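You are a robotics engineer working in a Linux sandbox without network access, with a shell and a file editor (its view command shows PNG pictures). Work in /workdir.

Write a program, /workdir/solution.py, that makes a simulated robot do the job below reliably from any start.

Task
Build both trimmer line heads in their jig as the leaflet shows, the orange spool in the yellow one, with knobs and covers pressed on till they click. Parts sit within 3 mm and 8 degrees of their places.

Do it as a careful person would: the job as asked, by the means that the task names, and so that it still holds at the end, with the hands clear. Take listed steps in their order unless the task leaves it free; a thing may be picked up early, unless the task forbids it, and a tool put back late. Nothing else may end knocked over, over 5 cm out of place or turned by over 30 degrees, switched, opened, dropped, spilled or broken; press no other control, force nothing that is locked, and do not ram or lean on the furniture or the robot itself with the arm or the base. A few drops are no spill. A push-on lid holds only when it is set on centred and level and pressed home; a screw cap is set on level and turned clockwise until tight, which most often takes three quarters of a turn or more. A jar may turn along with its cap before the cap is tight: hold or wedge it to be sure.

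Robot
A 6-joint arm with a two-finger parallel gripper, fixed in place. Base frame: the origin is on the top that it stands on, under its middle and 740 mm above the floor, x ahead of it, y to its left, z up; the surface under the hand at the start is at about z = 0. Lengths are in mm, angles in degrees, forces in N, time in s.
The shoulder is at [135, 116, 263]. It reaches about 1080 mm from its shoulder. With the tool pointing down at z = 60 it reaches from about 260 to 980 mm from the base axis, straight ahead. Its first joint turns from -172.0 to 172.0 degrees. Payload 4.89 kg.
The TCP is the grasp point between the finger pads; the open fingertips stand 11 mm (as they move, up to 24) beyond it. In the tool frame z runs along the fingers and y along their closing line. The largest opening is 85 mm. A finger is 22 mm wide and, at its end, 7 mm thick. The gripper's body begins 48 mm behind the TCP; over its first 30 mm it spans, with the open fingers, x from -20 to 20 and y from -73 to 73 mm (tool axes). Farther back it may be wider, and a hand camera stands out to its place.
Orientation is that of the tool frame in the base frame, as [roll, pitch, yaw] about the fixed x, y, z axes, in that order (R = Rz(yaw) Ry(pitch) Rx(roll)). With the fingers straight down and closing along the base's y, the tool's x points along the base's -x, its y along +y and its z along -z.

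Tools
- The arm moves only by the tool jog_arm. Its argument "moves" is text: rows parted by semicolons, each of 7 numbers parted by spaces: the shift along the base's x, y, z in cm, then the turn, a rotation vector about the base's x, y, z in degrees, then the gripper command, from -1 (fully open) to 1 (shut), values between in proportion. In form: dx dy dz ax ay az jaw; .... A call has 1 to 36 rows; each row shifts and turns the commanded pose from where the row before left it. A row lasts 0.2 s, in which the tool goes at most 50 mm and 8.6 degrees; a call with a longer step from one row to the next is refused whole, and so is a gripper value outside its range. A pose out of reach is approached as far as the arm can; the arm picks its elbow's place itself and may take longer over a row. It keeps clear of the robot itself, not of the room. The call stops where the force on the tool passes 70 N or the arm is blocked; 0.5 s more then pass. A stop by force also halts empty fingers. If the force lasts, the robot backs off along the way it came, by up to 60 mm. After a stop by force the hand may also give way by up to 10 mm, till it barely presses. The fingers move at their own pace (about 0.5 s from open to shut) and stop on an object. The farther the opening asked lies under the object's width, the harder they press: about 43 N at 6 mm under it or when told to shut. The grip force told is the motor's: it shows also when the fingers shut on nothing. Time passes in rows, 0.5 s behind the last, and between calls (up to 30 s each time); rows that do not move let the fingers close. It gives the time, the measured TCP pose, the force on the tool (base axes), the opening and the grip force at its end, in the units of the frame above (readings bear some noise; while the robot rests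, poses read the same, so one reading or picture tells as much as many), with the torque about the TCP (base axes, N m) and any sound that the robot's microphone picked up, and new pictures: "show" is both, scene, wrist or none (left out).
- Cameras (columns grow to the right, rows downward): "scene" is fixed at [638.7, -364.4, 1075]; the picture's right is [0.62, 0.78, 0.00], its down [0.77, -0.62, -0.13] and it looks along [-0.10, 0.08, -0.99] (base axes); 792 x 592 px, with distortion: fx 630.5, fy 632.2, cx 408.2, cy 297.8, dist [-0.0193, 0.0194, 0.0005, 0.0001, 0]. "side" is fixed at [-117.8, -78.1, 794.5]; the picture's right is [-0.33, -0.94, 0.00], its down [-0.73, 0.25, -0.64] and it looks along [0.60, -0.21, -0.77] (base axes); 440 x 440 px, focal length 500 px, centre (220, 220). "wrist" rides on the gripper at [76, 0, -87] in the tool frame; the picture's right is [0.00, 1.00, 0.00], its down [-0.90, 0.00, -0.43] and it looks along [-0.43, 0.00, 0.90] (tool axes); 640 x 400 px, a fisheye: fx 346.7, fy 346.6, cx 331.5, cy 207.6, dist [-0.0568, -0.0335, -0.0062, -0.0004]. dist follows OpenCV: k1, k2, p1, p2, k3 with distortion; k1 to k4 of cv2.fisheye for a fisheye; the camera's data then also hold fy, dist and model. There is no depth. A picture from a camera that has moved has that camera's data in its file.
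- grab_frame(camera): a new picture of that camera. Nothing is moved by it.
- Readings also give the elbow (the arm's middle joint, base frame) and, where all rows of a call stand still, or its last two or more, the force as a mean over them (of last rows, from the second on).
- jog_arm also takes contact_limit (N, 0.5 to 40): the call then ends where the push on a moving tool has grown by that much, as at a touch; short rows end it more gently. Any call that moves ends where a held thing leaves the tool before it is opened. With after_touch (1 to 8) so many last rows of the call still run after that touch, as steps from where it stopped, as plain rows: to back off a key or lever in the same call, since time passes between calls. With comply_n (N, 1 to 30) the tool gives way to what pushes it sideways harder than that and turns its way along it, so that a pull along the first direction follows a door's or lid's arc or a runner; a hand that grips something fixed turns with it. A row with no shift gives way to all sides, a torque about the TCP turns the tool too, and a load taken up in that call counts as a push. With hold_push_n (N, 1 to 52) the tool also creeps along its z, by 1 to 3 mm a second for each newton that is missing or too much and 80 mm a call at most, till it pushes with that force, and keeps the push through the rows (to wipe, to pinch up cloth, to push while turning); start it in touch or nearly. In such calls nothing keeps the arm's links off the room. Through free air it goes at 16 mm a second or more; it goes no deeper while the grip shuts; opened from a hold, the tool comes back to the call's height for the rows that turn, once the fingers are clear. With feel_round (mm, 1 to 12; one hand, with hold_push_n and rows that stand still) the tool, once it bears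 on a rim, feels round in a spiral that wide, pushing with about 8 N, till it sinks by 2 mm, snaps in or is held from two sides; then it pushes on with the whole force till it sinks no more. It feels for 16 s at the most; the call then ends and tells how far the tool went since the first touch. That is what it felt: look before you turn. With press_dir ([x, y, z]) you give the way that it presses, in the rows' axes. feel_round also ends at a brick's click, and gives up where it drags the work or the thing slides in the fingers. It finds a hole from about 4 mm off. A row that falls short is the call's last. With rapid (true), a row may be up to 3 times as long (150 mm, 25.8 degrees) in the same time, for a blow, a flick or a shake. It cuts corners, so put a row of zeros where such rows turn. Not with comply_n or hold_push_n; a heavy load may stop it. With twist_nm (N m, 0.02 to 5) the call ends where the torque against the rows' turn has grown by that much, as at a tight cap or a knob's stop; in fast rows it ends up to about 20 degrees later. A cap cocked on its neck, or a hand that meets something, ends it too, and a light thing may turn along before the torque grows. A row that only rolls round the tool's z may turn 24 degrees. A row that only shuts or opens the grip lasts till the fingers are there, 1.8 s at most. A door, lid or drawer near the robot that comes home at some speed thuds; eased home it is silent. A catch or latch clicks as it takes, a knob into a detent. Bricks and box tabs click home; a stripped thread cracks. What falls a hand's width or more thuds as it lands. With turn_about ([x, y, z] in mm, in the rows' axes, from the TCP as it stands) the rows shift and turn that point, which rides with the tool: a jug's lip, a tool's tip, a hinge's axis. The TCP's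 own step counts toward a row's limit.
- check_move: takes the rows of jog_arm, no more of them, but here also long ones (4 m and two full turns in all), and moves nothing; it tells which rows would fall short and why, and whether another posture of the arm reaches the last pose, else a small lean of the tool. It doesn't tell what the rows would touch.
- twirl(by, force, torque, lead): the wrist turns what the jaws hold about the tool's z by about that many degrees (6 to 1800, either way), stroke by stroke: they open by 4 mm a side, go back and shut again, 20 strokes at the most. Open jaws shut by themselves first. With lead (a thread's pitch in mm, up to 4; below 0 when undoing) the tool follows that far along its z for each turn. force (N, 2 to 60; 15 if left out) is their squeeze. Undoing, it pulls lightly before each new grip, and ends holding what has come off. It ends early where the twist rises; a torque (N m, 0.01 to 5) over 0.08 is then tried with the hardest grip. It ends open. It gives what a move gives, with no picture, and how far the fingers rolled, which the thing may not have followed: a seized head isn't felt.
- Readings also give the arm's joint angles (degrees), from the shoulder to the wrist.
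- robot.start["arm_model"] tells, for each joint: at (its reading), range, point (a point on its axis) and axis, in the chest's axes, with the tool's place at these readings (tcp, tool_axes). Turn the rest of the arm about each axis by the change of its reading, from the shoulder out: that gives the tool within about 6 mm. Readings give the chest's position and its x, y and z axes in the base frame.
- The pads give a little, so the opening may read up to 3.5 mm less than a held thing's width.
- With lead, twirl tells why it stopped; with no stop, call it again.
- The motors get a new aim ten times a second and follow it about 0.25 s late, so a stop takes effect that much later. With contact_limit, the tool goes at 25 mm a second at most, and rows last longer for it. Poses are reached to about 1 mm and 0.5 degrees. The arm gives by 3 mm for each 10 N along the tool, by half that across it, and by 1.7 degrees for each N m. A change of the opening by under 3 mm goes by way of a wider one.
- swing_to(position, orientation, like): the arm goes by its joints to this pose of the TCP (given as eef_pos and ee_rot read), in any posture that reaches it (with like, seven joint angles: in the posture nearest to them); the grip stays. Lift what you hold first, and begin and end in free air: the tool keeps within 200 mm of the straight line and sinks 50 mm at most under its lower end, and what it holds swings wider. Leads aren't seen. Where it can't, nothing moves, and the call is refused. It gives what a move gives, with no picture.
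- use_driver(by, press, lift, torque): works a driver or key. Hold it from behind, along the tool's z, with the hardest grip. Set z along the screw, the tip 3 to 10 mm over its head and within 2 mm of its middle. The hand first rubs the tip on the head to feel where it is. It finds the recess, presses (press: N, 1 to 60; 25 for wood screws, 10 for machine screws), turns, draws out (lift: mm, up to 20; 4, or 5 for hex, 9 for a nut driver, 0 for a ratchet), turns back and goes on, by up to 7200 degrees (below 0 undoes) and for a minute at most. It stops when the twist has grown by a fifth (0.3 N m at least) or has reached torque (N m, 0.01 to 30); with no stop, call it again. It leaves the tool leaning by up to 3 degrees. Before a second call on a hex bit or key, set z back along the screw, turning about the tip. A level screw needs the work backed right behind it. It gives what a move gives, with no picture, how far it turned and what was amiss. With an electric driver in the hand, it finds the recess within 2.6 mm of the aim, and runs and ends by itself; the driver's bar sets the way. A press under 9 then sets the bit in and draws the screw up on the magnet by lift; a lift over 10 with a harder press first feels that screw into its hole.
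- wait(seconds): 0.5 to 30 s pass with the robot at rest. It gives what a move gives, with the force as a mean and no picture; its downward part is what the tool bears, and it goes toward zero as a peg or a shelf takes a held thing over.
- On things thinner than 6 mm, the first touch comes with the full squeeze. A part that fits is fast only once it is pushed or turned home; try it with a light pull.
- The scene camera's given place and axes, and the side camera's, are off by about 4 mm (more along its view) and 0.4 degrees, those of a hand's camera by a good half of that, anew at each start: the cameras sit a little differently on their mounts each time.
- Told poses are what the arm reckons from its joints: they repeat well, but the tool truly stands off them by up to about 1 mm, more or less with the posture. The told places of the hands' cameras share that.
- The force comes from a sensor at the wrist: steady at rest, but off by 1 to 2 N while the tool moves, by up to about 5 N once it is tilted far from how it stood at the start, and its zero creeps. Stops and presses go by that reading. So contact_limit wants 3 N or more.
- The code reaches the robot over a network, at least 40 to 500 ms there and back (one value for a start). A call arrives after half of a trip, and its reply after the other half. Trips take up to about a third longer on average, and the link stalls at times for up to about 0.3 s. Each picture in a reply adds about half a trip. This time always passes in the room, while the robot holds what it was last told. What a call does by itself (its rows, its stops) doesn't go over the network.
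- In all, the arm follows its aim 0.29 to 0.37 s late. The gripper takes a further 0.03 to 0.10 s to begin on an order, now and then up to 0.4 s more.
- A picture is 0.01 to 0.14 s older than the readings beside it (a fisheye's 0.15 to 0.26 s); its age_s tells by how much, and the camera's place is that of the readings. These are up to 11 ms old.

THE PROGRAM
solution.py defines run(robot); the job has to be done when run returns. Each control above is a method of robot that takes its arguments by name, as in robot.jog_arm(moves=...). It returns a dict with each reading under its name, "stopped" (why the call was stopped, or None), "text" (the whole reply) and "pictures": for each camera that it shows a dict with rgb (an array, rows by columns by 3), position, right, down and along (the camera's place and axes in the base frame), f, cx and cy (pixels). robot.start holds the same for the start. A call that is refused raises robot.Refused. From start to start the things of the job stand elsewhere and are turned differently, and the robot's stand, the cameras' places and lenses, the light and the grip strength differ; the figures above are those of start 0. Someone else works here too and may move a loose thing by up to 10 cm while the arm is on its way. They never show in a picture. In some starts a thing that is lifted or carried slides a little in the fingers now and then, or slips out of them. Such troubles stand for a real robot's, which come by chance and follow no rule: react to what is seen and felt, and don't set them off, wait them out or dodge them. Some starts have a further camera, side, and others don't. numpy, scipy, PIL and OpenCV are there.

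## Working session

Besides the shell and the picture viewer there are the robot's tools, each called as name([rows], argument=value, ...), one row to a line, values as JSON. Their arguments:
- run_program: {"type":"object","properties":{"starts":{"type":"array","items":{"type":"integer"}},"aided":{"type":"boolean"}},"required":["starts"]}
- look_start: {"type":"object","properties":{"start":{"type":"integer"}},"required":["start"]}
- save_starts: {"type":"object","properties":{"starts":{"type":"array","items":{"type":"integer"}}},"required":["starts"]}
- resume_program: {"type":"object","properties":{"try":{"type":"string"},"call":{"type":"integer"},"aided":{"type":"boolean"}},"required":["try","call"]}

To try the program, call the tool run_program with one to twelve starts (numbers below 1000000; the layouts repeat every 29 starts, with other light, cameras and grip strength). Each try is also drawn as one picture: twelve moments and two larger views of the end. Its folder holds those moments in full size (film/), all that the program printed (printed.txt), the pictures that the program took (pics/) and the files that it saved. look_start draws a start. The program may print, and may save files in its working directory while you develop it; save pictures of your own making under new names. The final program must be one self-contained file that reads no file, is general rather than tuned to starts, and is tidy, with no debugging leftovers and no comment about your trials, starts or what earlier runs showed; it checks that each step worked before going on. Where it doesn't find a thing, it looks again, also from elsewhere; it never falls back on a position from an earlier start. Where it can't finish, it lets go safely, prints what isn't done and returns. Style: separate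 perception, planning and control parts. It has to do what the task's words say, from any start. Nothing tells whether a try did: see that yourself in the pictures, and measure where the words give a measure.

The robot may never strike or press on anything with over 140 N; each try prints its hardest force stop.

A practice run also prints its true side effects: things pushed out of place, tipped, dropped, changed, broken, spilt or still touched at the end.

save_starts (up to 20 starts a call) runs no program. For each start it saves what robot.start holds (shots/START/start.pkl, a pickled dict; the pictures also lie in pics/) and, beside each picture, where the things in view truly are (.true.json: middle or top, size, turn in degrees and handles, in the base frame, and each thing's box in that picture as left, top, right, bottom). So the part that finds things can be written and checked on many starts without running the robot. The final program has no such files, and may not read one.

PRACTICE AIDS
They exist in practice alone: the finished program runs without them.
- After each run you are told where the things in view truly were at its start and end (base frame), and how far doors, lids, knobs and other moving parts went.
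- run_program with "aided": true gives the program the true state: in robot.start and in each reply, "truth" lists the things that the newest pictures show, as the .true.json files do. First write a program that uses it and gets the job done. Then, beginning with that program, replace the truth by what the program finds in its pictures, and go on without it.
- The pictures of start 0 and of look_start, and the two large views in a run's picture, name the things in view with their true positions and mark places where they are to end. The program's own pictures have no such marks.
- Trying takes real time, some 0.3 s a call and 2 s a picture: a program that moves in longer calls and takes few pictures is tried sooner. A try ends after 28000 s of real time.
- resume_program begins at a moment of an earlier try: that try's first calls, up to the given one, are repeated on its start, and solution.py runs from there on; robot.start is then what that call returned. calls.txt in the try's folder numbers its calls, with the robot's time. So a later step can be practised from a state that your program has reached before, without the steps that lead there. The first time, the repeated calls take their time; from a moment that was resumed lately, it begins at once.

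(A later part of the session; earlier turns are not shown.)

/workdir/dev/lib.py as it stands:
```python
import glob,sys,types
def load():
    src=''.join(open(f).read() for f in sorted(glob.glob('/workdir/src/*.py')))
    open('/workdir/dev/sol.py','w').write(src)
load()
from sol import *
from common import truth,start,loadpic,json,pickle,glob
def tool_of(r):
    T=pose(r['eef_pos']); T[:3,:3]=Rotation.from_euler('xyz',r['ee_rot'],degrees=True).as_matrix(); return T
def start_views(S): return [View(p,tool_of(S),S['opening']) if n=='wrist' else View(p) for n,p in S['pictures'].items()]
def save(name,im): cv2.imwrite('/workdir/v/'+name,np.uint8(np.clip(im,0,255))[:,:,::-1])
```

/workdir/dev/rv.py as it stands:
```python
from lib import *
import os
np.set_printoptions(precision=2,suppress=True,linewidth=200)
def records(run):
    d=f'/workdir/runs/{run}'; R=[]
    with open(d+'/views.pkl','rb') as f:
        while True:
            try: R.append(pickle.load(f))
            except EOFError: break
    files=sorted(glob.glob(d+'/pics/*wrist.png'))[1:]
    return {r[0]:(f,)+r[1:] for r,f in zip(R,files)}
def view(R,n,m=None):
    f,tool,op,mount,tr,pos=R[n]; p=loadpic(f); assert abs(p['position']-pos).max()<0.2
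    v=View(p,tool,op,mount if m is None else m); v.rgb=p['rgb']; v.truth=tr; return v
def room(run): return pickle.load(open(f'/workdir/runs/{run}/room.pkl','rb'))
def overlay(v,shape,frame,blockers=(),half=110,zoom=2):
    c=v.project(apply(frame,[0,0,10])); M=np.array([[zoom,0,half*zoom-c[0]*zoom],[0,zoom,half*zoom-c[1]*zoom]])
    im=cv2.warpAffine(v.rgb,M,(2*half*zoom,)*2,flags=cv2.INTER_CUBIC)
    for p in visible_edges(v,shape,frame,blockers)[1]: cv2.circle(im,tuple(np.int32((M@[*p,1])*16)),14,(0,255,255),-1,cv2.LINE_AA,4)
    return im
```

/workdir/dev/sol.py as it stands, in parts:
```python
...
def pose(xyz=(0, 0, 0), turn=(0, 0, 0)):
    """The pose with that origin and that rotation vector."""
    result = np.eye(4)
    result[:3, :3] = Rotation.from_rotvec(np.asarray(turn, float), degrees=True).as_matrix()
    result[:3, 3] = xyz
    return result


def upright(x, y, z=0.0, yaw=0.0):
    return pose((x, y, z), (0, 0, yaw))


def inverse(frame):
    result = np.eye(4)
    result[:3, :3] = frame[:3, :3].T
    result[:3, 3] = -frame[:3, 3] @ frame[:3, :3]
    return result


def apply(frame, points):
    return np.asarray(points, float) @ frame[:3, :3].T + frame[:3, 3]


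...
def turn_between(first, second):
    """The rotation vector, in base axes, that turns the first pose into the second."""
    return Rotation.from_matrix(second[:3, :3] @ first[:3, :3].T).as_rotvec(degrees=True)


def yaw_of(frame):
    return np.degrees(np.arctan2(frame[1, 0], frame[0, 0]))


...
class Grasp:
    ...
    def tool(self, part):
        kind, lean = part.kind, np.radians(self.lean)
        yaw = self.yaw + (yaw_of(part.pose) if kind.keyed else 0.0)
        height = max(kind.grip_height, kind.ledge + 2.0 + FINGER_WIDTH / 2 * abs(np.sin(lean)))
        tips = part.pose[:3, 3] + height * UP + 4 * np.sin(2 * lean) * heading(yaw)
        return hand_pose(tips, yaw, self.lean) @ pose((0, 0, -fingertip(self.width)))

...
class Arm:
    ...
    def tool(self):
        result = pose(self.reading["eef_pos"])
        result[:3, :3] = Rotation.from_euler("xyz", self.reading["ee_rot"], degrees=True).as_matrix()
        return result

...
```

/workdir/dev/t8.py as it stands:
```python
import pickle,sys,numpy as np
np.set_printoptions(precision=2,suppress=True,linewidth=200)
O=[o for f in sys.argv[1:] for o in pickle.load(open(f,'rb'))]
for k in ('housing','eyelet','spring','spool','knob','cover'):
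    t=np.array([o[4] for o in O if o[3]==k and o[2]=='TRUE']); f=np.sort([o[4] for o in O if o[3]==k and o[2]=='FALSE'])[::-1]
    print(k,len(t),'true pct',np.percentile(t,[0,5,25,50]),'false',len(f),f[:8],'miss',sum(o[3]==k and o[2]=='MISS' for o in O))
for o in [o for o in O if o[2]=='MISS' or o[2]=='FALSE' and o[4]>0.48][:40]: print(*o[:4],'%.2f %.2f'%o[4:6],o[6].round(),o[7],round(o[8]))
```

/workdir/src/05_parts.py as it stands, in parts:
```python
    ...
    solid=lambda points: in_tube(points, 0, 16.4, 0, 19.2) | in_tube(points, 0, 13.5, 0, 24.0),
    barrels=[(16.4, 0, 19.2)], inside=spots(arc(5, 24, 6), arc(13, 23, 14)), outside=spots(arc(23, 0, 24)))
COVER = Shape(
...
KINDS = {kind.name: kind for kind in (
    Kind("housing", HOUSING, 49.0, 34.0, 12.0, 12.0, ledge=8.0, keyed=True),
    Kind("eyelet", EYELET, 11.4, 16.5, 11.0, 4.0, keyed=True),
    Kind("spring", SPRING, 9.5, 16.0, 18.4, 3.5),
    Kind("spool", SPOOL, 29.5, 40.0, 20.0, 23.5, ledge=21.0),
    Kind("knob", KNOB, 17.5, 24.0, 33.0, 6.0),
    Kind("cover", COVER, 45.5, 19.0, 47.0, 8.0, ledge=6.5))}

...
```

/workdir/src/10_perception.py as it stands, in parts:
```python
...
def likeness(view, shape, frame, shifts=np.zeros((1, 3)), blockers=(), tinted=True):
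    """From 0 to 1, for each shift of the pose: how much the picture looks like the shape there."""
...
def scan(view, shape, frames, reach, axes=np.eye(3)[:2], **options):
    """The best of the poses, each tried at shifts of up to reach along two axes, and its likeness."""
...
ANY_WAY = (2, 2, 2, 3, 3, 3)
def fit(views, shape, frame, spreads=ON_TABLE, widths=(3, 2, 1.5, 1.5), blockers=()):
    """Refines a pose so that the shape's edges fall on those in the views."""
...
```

```bash
cd /workdir; sed -i "s|    open('/workdir/dev/sol.py','w').write(src)|    import os; t='/workdir/dev/sol.%d'%os.getpid(); open(t,'w').write(src); os.replace(t,'/workdir/dev/sol.py')|" dev/lib.py; sed -i 's/arc(5, 24, 6), arc(13, 23, 14)/arc(5, 24, 6), arc(11, 24, 14)/' src/05_parts.py; cd dev;  python3 t7.py a.pkl 011_start14 011_start16 >/dev/null & python3 t7.py b.pkl 011_start15 011_start19 >/dev/null; wait; python3 t8.py a.pkl b.pkl
```

```text
housing 27 true pct [0.66 0.67 0.73 0.78] false 5 [0.56 0.53 0.41 0.4  0.36] miss 0
eyelet 58 true pct [0.4  0.6  0.69 0.79] false 25 [0.47 0.46 0.43 0.42 0.42 0.4  0.39 0.39] miss 0
spring 36 true pct [0.4  0.44 0.56 0.62] false 10 [0.42 0.41 0.4  0.39 0.37 0.36 0.36 0.36] miss 0
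spool 30 true pct [0.56 0.73 0.74 0.77] false 2 [0.38 0.36] miss 0
knob 32 true pct [0.68 0.74 0.78 0.81] false 1 [0.47] miss 0
cover 38 true pct [0.49 0.6  0.68 0.74] false 2 [0.54 0.51] miss 0
011_start14 4 FALSE cover 0.51 1.34 [ 768. -133.   -0.] yellow housing 14
011_start16 3 FALSE housing 0.53 0.94 [ 612. -421.   -0.] yellow cover 25
011_start16 7 FALSE cover 0.54 1.30 [ 767. -148.    0.] yellow housing 5
011_start19 8 FALSE housing 0.56 0.94 [ 803. -313.   -0.] yellow housing 8
```

```bash
cd /workdir; python3 - <<'EOF'
p='src/05_parts.py'; s=open(p).read()
s=s.replace('ledge=8.0, keyed=True)','ledge=8.0, least_score=0.6, keyed=True)').replace('16.0, 18.4, 3.5)','16.0, 18.4, 3.5, least_score=0.47)').replace('33.0, 6.0)','33.0, 6.0, least_score=0.6)').replace('ledge=6.5)','ledge=6.5, least_score=0.57)')
open(p,'w').write(s)
EOF
cd dev; cat > t10.py <<'EOF'
from rv import *
import sys,re
run=sys.argv[1]; R=records(run); j,L,m=room(run); ims=[]; pic=0; k=0
lines=open(f'/workdir/runs/{run}/log.txt').read().split('\n'); seen=set(); prev=None
for ln in lines:
    mm=re.search(r"'pic': (\d+)",ln)
    if mm: pic=int(mm.group(1))
    if ln.startswith('held'): prev=None; nums=[float(x) for x in re.findall(r'-?\d+\.\d*',ln)]
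    if ln.startswith('load'):
        kind=[K for K in KINDS.values() if K.name in ln[:22]][0]; v=view(R,pic,m)
        rel=pose(nums[:3])@pose(turn=(180,0,0))@pose(turn=(0,0,-nums[3])) if prev is None else prev
        if prev is None: rel=inverse(v.tool)@upright(*apply(v.tool,[0,0,nums[2]])[:2],0,yaw_of(v.tool@rel))
        f,sc=scan(v,kind.shape,[v.tool@rel],2.5,tinted=False); f=fit([v],kind.shape,f,(1,1,.01,.01,.01,3)); g=fit([v],kind.shape,f,ANY_WAY)
        new=inverse(v.tool)@f
        print(kind.name,'first' if prev is None else 'hover',new[:3,3],new[:3,3]-rel[:3,3],'%.2f'%turn_between(rel,new)[2],'like %.2f'%likeness(v,kind.shape,f,tinted=False)[0],'free',(inverse(v.tool)@g)[:3,3]-new[:3,3],turn_between(new,inverse(v.tool)@g)[:2])
        if prev is not None and kind.name not in seen:
            seen.add(kind.name); h=int(max(kind.radius*3.3,60)); ims.append(cv2.resize(overlay(v,kind.shape,f,half=h,zoom=max(1,round(250/h))),(480,480)))
        prev=new
save('a.png',np.vstack([np.hstack(ims[:3]),np.hstack(ims[3:6])]))
EOF
python3 t10.py 011_start14 | grep hover; python3 t10.py 011_start15
```

```text
housing hover [ 1.24  0.12 35.6 ] [ 0.03 -0.06  0.  ] 0.01 like 0.66 free [-0.38 -0.14  0.39] [ 0.24 -0.36]
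housing hover [ 1.75  0.16 36.6 ] [0.03 0.   0.  ] 0.02 like 0.64 free [-0.43 -0.11  0.45] [ 0.27 -0.41]
eyelet hover [ 1.44  0.05 28.6 ] [ 0.15 -0.03 -0.  ] -0.17 like 0.57 free [-0.   -0.14 -0.54] [ 0.51 -1.04]
eyelet hover [ 0.54  0.11 27.6 ] [0.05 0.05 0.  ] 0.98 like 0.54 free [-0.01 -0.11 -0.3 ] [ 0.4  -0.61]
eyelet hover [ 0.04  0.28 28.4 ] [-0.01  0.17  0.  ] -1.01 like 0.56 free [ 0.14  0.13 -0.46] [-0.34 -0.46]
eyelet hover [ 0.91  0.18 28.2 ] [ 0.81  0.24 -0.  ] 0.31 like 0.61 free [ 0.07 -0.06 -0.33] [ 0.24 -0.53]
spring hover [ 0.71  0.42 27.61] [-0.  0.  0.] 0.00 like 0.64 free [ 0.13 -0.43  0.01] [2.03 0.81]
spring hover [ 1.42  0.2  27.51] [ 0.02 -0.52  0.  ] 0.00 like 0.65 free [-0.16 -0.03  0.46] [0.01 0.45]
spool hover [ 0.49  0.05 48.5 ] [-0.    0.02  0.  ] 0.00 like 0.66 free [-0.03  0.06  0.11] [-0.11  0.06]
spool hover [ 1.15  0.03 47.6 ] [ 0.05 -0.04 -0.  ] -0.00 like 0.68 free [ 0.1   0.01 -0.15] [-0.05  0.09]
knob hover [ 1.35  0.14 28.9 ] [0.11 0.01 0.  ] 0.00 like 0.46 free [0.08 0.13 0.17] [-0.51  1.6 ]
knob hover [ 0.88  0.05 29.1 ] [ 0.16 -0.08 -0.  ] -0.00 like 0.50 free [ 0.41  0.   -0.29] [0.13 1.8 ]
cover hover [ 1.38  0.11 29.7 ] [ 0.02 -0.01 -0.  ] 0.10 like 0.61 free [ 0.51  0.   -0.79] [0.07 0.12]
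cover hover [ 1.09  0.02 29.8 ] [-0.1  -0.05 -0.  ] 0.00 like 0.59 free [ 0.75  0.02 -0.93] [-0.05  0.51]
housing first [ 1.64  0.04 35.99] [ 1.64  0.04 -0.01] 0.32 like 0.69 free [-0.32  0.02  0.24] [-0.05 -0.32]
housing hover [ 1.64  0.02 35.99] [-0.   -0.02  0.  ] -0.02 like 0.66 free [-0.21  0.17  0.13] [-0.28 -0.21]
housing first [-0.41 -0.06 36.6 ] [-0.41 -0.06 -0.  ] 0.01 like 0.64 free [-0.2   0.13  0.25] [-0.19 -0.16]
housing hover [-0.39 -0.02 36.6 ] [0.02 0.05 0.  ] 0.01 like 0.64 free [-0.14  0.11  0.15] [-0.18 -0.11]
eyelet first [-0.12 -0.3  29.1 ] [-0.12 -0.3   0.  ] 0.94 like 0.51 free [-0.06  0.07 -0.59] [ 0.61 -1.3 ]
eyelet hover [-0.11  0.09 29.1 ] [0.01 0.39 0.  ] -0.25 like 0.45 free [-0.11 -0.07 -0.57] [ 0.39 -1.36]
eyelet first [-0.93 -0.63 28.4 ] [-0.93 -0.64 -0.01] -0.09 like 0.44 free [0.05 0.03 0.71] [-0.17  1.62]
eyelet hover [-0.56 -0.02 28.4 ] [0.37 0.61 0.01] 0.16 like 0.42 free [ 0.08 -0.12 -0.05] [0.44 0.22]
eyelet first [-1.  -0.3 27.8] [-1.  -0.3 -0. ] 1.71 like 0.56 free [ 0.15 -0.16  0.07] [0.57 0.66]
eyelet hover [-0.93 -0.26 27.8 ] [ 0.08  0.04 -0.  ] 0.27 like 0.59 free [ 0.02 -0.04 -0.01] [0.18 0.08]
eyelet first [-0.9   0.06 29.  ] [-0.9   0.06  0.  ] 0.23 like 0.53 free [ 0.02  0.04 -0.12] [-0.13 -0.27]
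eyelet hover [-0.58  0.05 29.  ] [ 0.31 -0.01  0.  ] 0.17 like 0.56 free [ 0.01 -0.04  0.07] [0.08 0.3 ]
spring first [-0.8   0.16 27.9 ] [-0.8   0.16  0.  ] 0.00 like 0.56 free [-0.3   0.11  0.17] [-0.39 -0.71]
spring hover [-0.74  0.15 27.9 ] [ 0.07 -0.01 -0.  ] -0.00 like 0.64 free [0.04 0.08 0.1 ] [-0.44  0.81]
spring first [-0.41  0.03 27.3 ] [-0.41  0.03  0.  ] 0.00 like 0.59 free [-0.36  0.36  0.29] [-1.6  -0.45]
spring hover [-0.33  0.06 27.3 ] [ 0.08  0.03 -0.  ] 0.00 like 0.67 free [ 0.36 -0.1  -0.44] [0.4  0.16]
spool first [ 1.09  0.07 46.6 ] [1.09 0.07 0.  ] -0.00 like 0.62 free [-0.13  0.02  0.03] [ 0.02 -0.28]
spool hover [ 1.1  -0.04 46.6 ] [ 0.01 -0.11 -0.  ] 0.00 like 0.64 free [ 0.04 -0.03 -0.13] [ 0.07 -0.09]
spool first [ 0.21 -0.09 48.2 ] [ 0.21 -0.09 -0.  ] 0.00 like 0.63 free [0.03 0.04 0.11] [-0.04  0.14]
spool hover [ 0.3   0.04 48.2 ] [ 0.09  0.13 -0.  ] 0.00 like 0.70 free [ 0.13 -0.06 -0.03] [0.1  0.21]
knob first [ 2.16  0.11 29.4 ] [ 2.16  0.11 -0.  ] -0.00 like 0.41 free [-0.32  0.05  0.37] [-0.39 -0.63]
knob hover [ 2.27 -0.05 29.4 ] [ 0.11 -0.16 -0.  ] -0.00 like 0.48 free [0.07 0.01 0.15] [0.16 1.13]
knob first [ 0.36  0.15 30.2 ] [ 0.36  0.15 -0.  ] -0.00 like 0.48 free [ 0.33 -0.32  0.  ] [1.19 1.43]
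knob hover [ 0.54  0.13 30.2 ] [ 0.18 -0.02 -0.  ] -0.00 like 0.49 free [0.14 0.22 0.  ] [-1.36  1.37]
cover first [ 0.92  0.01 29.4 ] [ 0.92  0.   -0.  ] -0.00 like 0.61 free [ 0.19  0.02 -0.29] [-0.23 -0.08]
cover hover [ 0.88  0.03 29.4 ] [-0.04  0.03 -0.  ] 0.00 like 0.60 free [ 0.24 -0.   -0.39] [ 0.08 -0.07]
cover first [ 0.11  0.12 29.9 ] [ 0.11  0.12 -0.  ] 0.02 like 0.58 free [ 0.26 -0.03 -0.43] [0.27 0.21]
cover hover [ 0.07  0.13 29.9 ] [-0.04  0.01  0.  ] 0.01 like 0.57 free [ 0.57  0.07 -0.76] [0.02 0.41]
```

View /workdir/v/a.png

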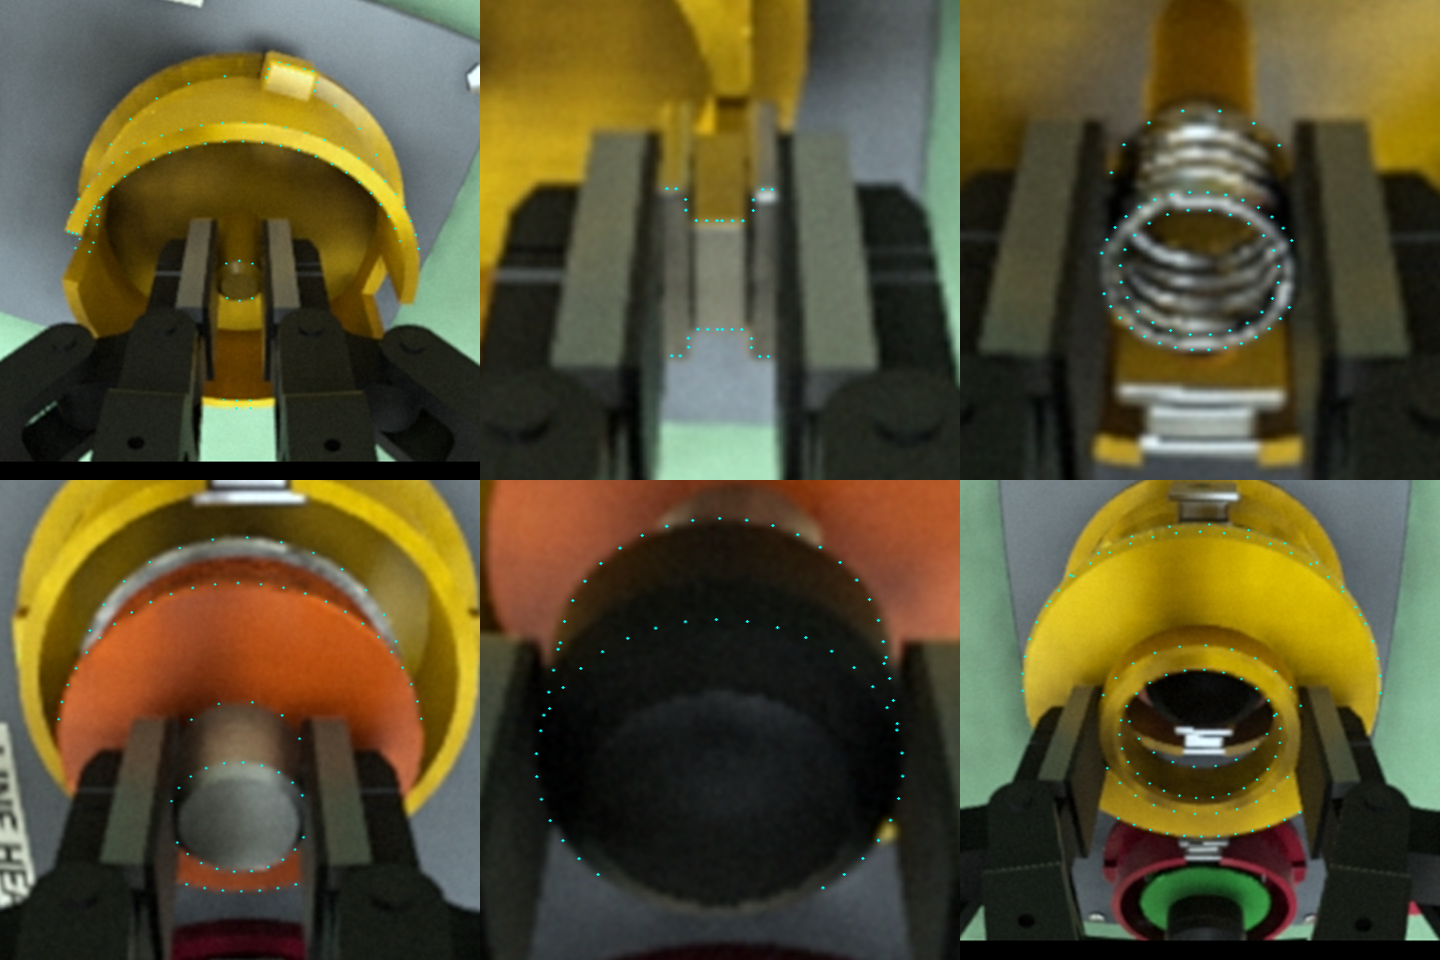

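```bash
cd /workdir && wc -l src/*.py dev/*.py && cat dev/build.sh && cat src/00_head.py src/05_parts.py
```

```text
    99 src/00_head.py
   161 src/05_parts.py
   431 src/10_perception.py
   292 src/20_planning.py
    98 src/30_control.py
   285 src/40_job.py
    47 dev/cam.py
    20 dev/col.py
    14 dev/common.py
    49 dev/exp1.py
    27 dev/exp2.py
    16 dev/exp3.py
    17 dev/hooks.py
    11 dev/lib.py
    14 dev/m2.py
   119 dev/measure.py
    20 dev/rv.py
  1366 dev/sol.py
    15 dev/t1.py
    19 dev/t10.py
    30 dev/t2.py
    16 dev/t3.py
    32 dev/t4.py
    15 dev/t5.py
     8 dev/t6.py
    24 dev/t7.py
     7 dev/t8.py
    11 dev/t9.py
  3263 total
#!/bin/bash
# usage: build.sh dev [extra.py] | final
cd /workdir
if [ "$1" = final ]; then cat src/*.py | grep -v '#dev$' > solution.py
else cat src/*.py dev/hooks.py ${2:+"$2"} > solution.py; fi
python3 -m py_compile solution.py && wc -l solution.py; rm -rf __pycache__
"""Builds two trimmer line heads in their jig, in the order of the leaflet.

The file has five parts: geometry, perception (pictures to poses), planning (poses to
clear grasps and paths), control (paths to robot calls) and the job itself.
Lengths are in mm, angles in degrees, forces in N; a pose is a 4 x 4 matrix.
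"""
import itertools
import re
from dataclasses import dataclass, field

import cv2
import numpy as np
from scipy.spatial.transform import Rotation


class Trouble(Exception):
    """A step did not work out; the text tells what was seen or felt."""


# ======================================================================================
# Geometry
# ======================================================================================

UP = np.array([0.0, 0.0, 1.0])


def pose(xyz=(0, 0, 0), turn=(0, 0, 0)):
    """The pose with that origin and that rotation vector."""
    result = np.eye(4)
    result[:3, :3] = Rotation.from_rotvec(np.asarray(turn, float), degrees=True).as_matrix()
    result[:3, 3] = xyz
    return result


def upright(x, y, z=0.0, yaw=0.0):
    return pose((x, y, z), (0, 0, yaw))


def inverse(frame):
    result = np.eye(4)
    result[:3, :3] = frame[:3, :3].T
    result[:3, 3] = -frame[:3, 3] @ frame[:3, :3]
    return result


def apply(frame, points):
    return np.asarray(points, float) @ frame[:3, :3].T + frame[:3, 3]


def shifted(frame, by):
    result = frame.copy()
    result[:3, 3] += by
    return result


def turn_between(first, second):
    """The rotation vector, in base axes, that turns the first pose into the second."""
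    return Rotation.from_matrix(second[:3, :3] @ first[:3, :3].T).as_rotvec(degrees=True)


def yaw_of(frame):
    return np.degrees(np.arctan2(frame[1, 0], frame[0, 0]))


def tilt_of(frame):
    return np.degrees(np.arccos(np.clip(frame[2, 2], -1, 1)))


def wrap(angle, period=360.0):
    return (angle + period / 2) % period - period / 2


def heading(angle):
    return np.array([np.cos(np.radians(angle)), np.sin(np.radians(angle)), 0.0])


def length(vectors):
    return np.linalg.norm(vectors, axis=-1)


def unit(vectors):
    return vectors / (length(vectors)[..., None] + 1e-12)


def apart(first, second):
    """The level distance between two poses."""
    return length(first[:2, 3] - second[:2, 3])


def hand_pose(xyz, yaw, lean=0.0):
    """The tool pointing down with its camera towards yaw; lean tips it about its closing line."""
    return pose(xyz, (0, 0, yaw)) @ pose(turn=(180, 0, 0)) @ pose(turn=(0, lean, 0))


def fingertip(opening):
    """How far the fingertips stand beyond the TCP: they swing forward as they close."""
    return np.sqrt(57.0 ** 2 - (opening / 2 - 5.5) ** 2) - 32.6


# ---- The parts: each has its origin under the middle of its foot. ----------------------

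NO_EDGES = np.zeros((0, 6))
FINGER_WIDTH = 22.0


def arc(radius, z, count, middle=0.0, half=180.0, x=0.0):
    """Points along a level arc, each with its tangent."""
    angles = np.radians(middle + half * ((np.arange(count) + 0.5) / count * 2 - 1))
    cos, sin, zero = np.cos(angles), np.sin(angles), np.zeros(count)
    return np.stack([x + radius * cos, radius * sin, z + zero, -sin, cos, zero], axis=1)


def segment(start, end, count):
    """Points along a straight edge, kept off its corners, each with its tangent."""
    start, end = np.array(start, float), np.array(end, float)
    along = ((np.arange(count) + 1.0) / (count + 1))[:, None]
    return np.hstack([start + along * (end - start), np.tile(unit(end - start), (count, 1))])


def mirrored(edges):
    """The edges of one quadrant, mirrored into all four."""
    return np.vstack([np.vstack(edges) * [u, v, 1, u, v, 1] for u in (1, -1) for v in (1, -1)])


def spots(*edges):
    return np.vstack(edges)[:, :3]


def in_tube(points, inner, outer, low, high, x=0.0):
    """Which points lie inside a tube; its skin is left out, so that it hides no edge of its own."""
    radius, z = np.hypot(points[..., 0] - x, points[..., 1]), points[..., 2]
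    return (radius >= inner + (0.3 if inner else 0)) & (radius < outer - 0.3) & (z > low + 0.1) & (z < high - 0.3)


@dataclass(eq=False)
class Shape:
    """What a thing looks like: edges, outlines of upright cylinders, and tinted surface spots."""
    edges: np.ndarray
    solid: callable
    barrels: list = field(default_factory=list)     # radius, lower end, upper end
    tint: str = "thing"
    inside: np.ndarray = None                       # spots that show the tint
    outside: np.ndarray = None                      # spots that do not

    def edges_from(self, eye):
        edges = [self.edges]
        for radius, low, high in self.barrels:
            swing = np.degrees(np.arccos(min(1.0, radius / (length(eye[:2]) + 1e-9))))
            for side in (swing, -swing):
                foot = radius * heading(np.degrees(np.arctan2(eye[1], eye[0])) + side)
                edges.append(segment(foot + low * UP, foot + high * UP, 4))
        return np.vstack(edges)


RING_X = 67.9                       # the yellow ring's middle in the jig; the red one is opposite
PLATE_HALF, PLATE_TOP, RING_TOP = np.array([132.0, 71.0]), 10.3, 16.8
SLOT_X, SLOT_HALF, SILL, RIM, POST, CUP_FLOOR = 39.15, 6.9, 12.8, 34.0, 27.8, 4.1
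EYELET_LENGTH = 19.5


def ring_solid(points):
    return in_tube(points, 42.4, 49.0, 0, RING_TOP) & (abs(points[..., 0]) > 6.9)


def housing_solid(points):
    wall = in_tube(points, 38.2, 42.0, 0, RIM) & ((abs(points[..., 1]) > SLOT_HALF + 0.3) | (points[..., 2] < SILL - 0.3))
    return wall | in_tube(points, 0, 6.0, 0, POST) | in_tube(points, 0, 42.0, 0, CUP_FLOOR)


def eyelet_solid(points):
    x, y = abs(points[..., 0]), abs(points[..., 1])
    return (x < 5.2) & (abs(points[..., 2] - 8) < 7.5) & ((y < 6.0) | ((x > 3.3) & (y < 9.4)))


RING = Shape(
    edges=mirrored([arc(42.4, RING_TOP, 14, 39, 39), arc(49.0, RING_TOP, 14, 39, 39),
                    segment((6.65, 42.2, RING_TOP), (6.65, 48.3, RING_TOP), 4)]),
    solid=ring_solid)
JIG = Shape(
    edges=np.vstack([RING.edges + [x, 0, 0, 0, 0, 0] for x in (RING_X, -RING_X)]),
    solid=lambda points: ring_solid(points - [RING_X, 0, 0]) | ring_solid(points + [RING_X, 0, 0]))
HOUSING = Shape(
    edges=np.vstack([arc(6.05, POST, 12), mirrored([
        arc(38.2, RIM, 14, 52, 38), arc(42.0, RIM, 14, 52, 38), arc(42.0, 0, 6, 38, 38),
        arc(38.2, SILL, 2, 4, 4), arc(42.0, SILL, 2, 4, 4),
        segment((37.6, SLOT_HALF, RIM), (41.4, SLOT_HALF, RIM), 3),
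        segment((37.6, SLOT_HALF, SILL), (37.6, SLOT_HALF, RIM), 4),
        segment((41.4, SLOT_HALF, SILL), (41.4, SLOT_HALF, RIM), 4),
        segment((5.8, 42.5, 11.4), (5.8, 48.9, 11.4), 2), segment((0, 48.9, 11.4), (5.8, 48.9, 11.4), 2)])]),
    solid=housing_solid,
    inside=spots(arc(40, RIM, 8, 90, 70), arc(40, RIM, 8, -90, 70), arc(22, CUP_FLOOR, 8), arc(3, POST, 8)),
    outside=spots(arc(55, 0, 24)))
EYELET = Shape(
    edges=mirrored([segment((5.45, -0.7, 15.8), (5.45, 9.7, 15.8), 6), segment((3.0, 6.3, 15.8), (3.0, 9.7, 15.8), 2),
                    segment((3.0, 9.7, 15.8), (5.45, 9.7, 15.8), 2), segment((-0.7, 6.3, 15.8), (3.0, 6.3, 15.8), 3)]),
    solid=eyelet_solid, tint="metal",
    inside=spots(mirrored([segment((4.2, -1, 15.8), (4.2, 10.5, 15.8), 5), segment((1, -1, 15.8), (1, 6.5, 15.8), 4)])),
    outside=spots(mirrored([segment((7.3, -1, 15.8), (7.3, 11, 15.8), 5), segment((-1, 8.4, 15.8), (2, 8.4, 15.8), 3),
                            segment((0, 12, 15.8), (7, 12, 15.8), 2)])))
SPRING = Shape(
    edges=np.vstack([arc(9.2, 15.4, 36), arc(7.3, 15.4, 24), arc(9.2, 1.0, 16)]),
    solid=lambda points: in_tube(points, 7.3, 9.2, 0, 15.4),
    inside=spots(arc(8.2, 15.4, 24), arc(9.0, 7, 12)), outside=spots(arc(12.5, 15.4, 16), arc(12.5, 0, 16)))
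SPOOL = Shape(
    edges=np.vstack([arc(29.5, 21.0, 56), arc(29.4, 0, 32), arc(10.0, 38.0, 24), arc(10.0, 21.0, 12)]),
    solid=lambda points: in_tube(points, 0, 29.5, 0, 21.0) | in_tube(points, 0, 10.0, 0, 38.0),
    barrels=[(10.0, 21.0, 38.0)], inside=spots(arc(22, 21, 16), arc(5, 39, 8)), outside=spots(arc(38, 0, 24)))
KNOB = Shape(
    edges=np.vstack([arc(16.4, 19.2, 40), arc(16.4, 0, 40)]),
    solid=lambda points: in_tube(points, 0, 16.4, 0, 19.2) | in_tube(points, 0, 13.5, 0, 24.0),
    barrels=[(16.4, 0, 19.2)], inside=spots(arc(5, 24, 6), arc(11, 24, 14)), outside=spots(arc(23, 0, 24)))
COVER = Shape(
    edges=np.vstack([arc(44.8, 6.3, 56), arc(44.8, 0, 32), arc(24.0, 17.7, 28), arc(18.3, 17.7, 28), arc(18.3, 5.4, 20)]),
    solid=lambda points: in_tube(points, 18.3, 44.8, 5.4, 6.6) | in_tube(points, 18.3, 24.0, 5.4, 17.7)
    | in_tube(points, 42, 44.8, 0, 6.3),
    inside=spots(arc(35, 6.3, 16), arc(21, 17.7, 8)), outside=spots(arc(53, 0, 24), arc(7, 0, 12)))


@dataclass(eq=False)
class Kind:
    """A kind of part: its looks, its size, and where it is gripped."""
    name: str
    shape: Shape
    radius: float
    height: float
    grip_width: float
    grip_height: float      # of the fingertips over its foot
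    ledge: float = 0.0      # height of what lies under the fingertips
    least_score: float = 0.55
    keyed: bool = False     # its turn about the upright matters


KINDS = {kind.name: kind for kind in (
    Kind("housing", HOUSING, 49.0, 34.0, 12.0, 12.0, ledge=8.0, least_score=0.6, keyed=True),
    Kind("eyelet", EYELET, 11.4, 16.5, 11.0, 4.0, keyed=True),
    Kind("spring", SPRING, 9.5, 16.0, 18.4, 3.5, least_score=0.47),
    Kind("spool", SPOOL, 29.5, 40.0, 20.0, 23.5, ledge=21.0),
    Kind("knob", KNOB, 17.5, 24.0, 33.0, 6.0, least_score=0.6),
    Kind("cover", COVER, 45.5, 19.0, 47.0, 8.0, ledge=6.5, least_score=0.57))}


@dataclass(eq=False)
class Part:
    kind: Kind
    colour: str             # empty for the kinds whose parts are all alike
    pose: np.ndarray
    score: float = 0.0      # how much it looked like its kind
    grain: float = 0.0      # the size of a pixel where it was seen

    def __str__(self):
        return f"{self.colour} {self.kind.name}".strip()


# The leaflet leans back from its lower edge, which is its frame's x axis; y points behind it.
LEAFLET_HALF, LEAFLET_DEPTH, LEAFLET_HEIGHT = 210.0, 190.0, 265.0
# The plate that the robot stands on, as its two corners, and the camera post on that plate.
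PLINTH = np.array([[-117.0, -218.0, 68.0], [153.0, 125.0, 101.0]])
CAMERA_POST = np.array([-85.0, -170.0])
```

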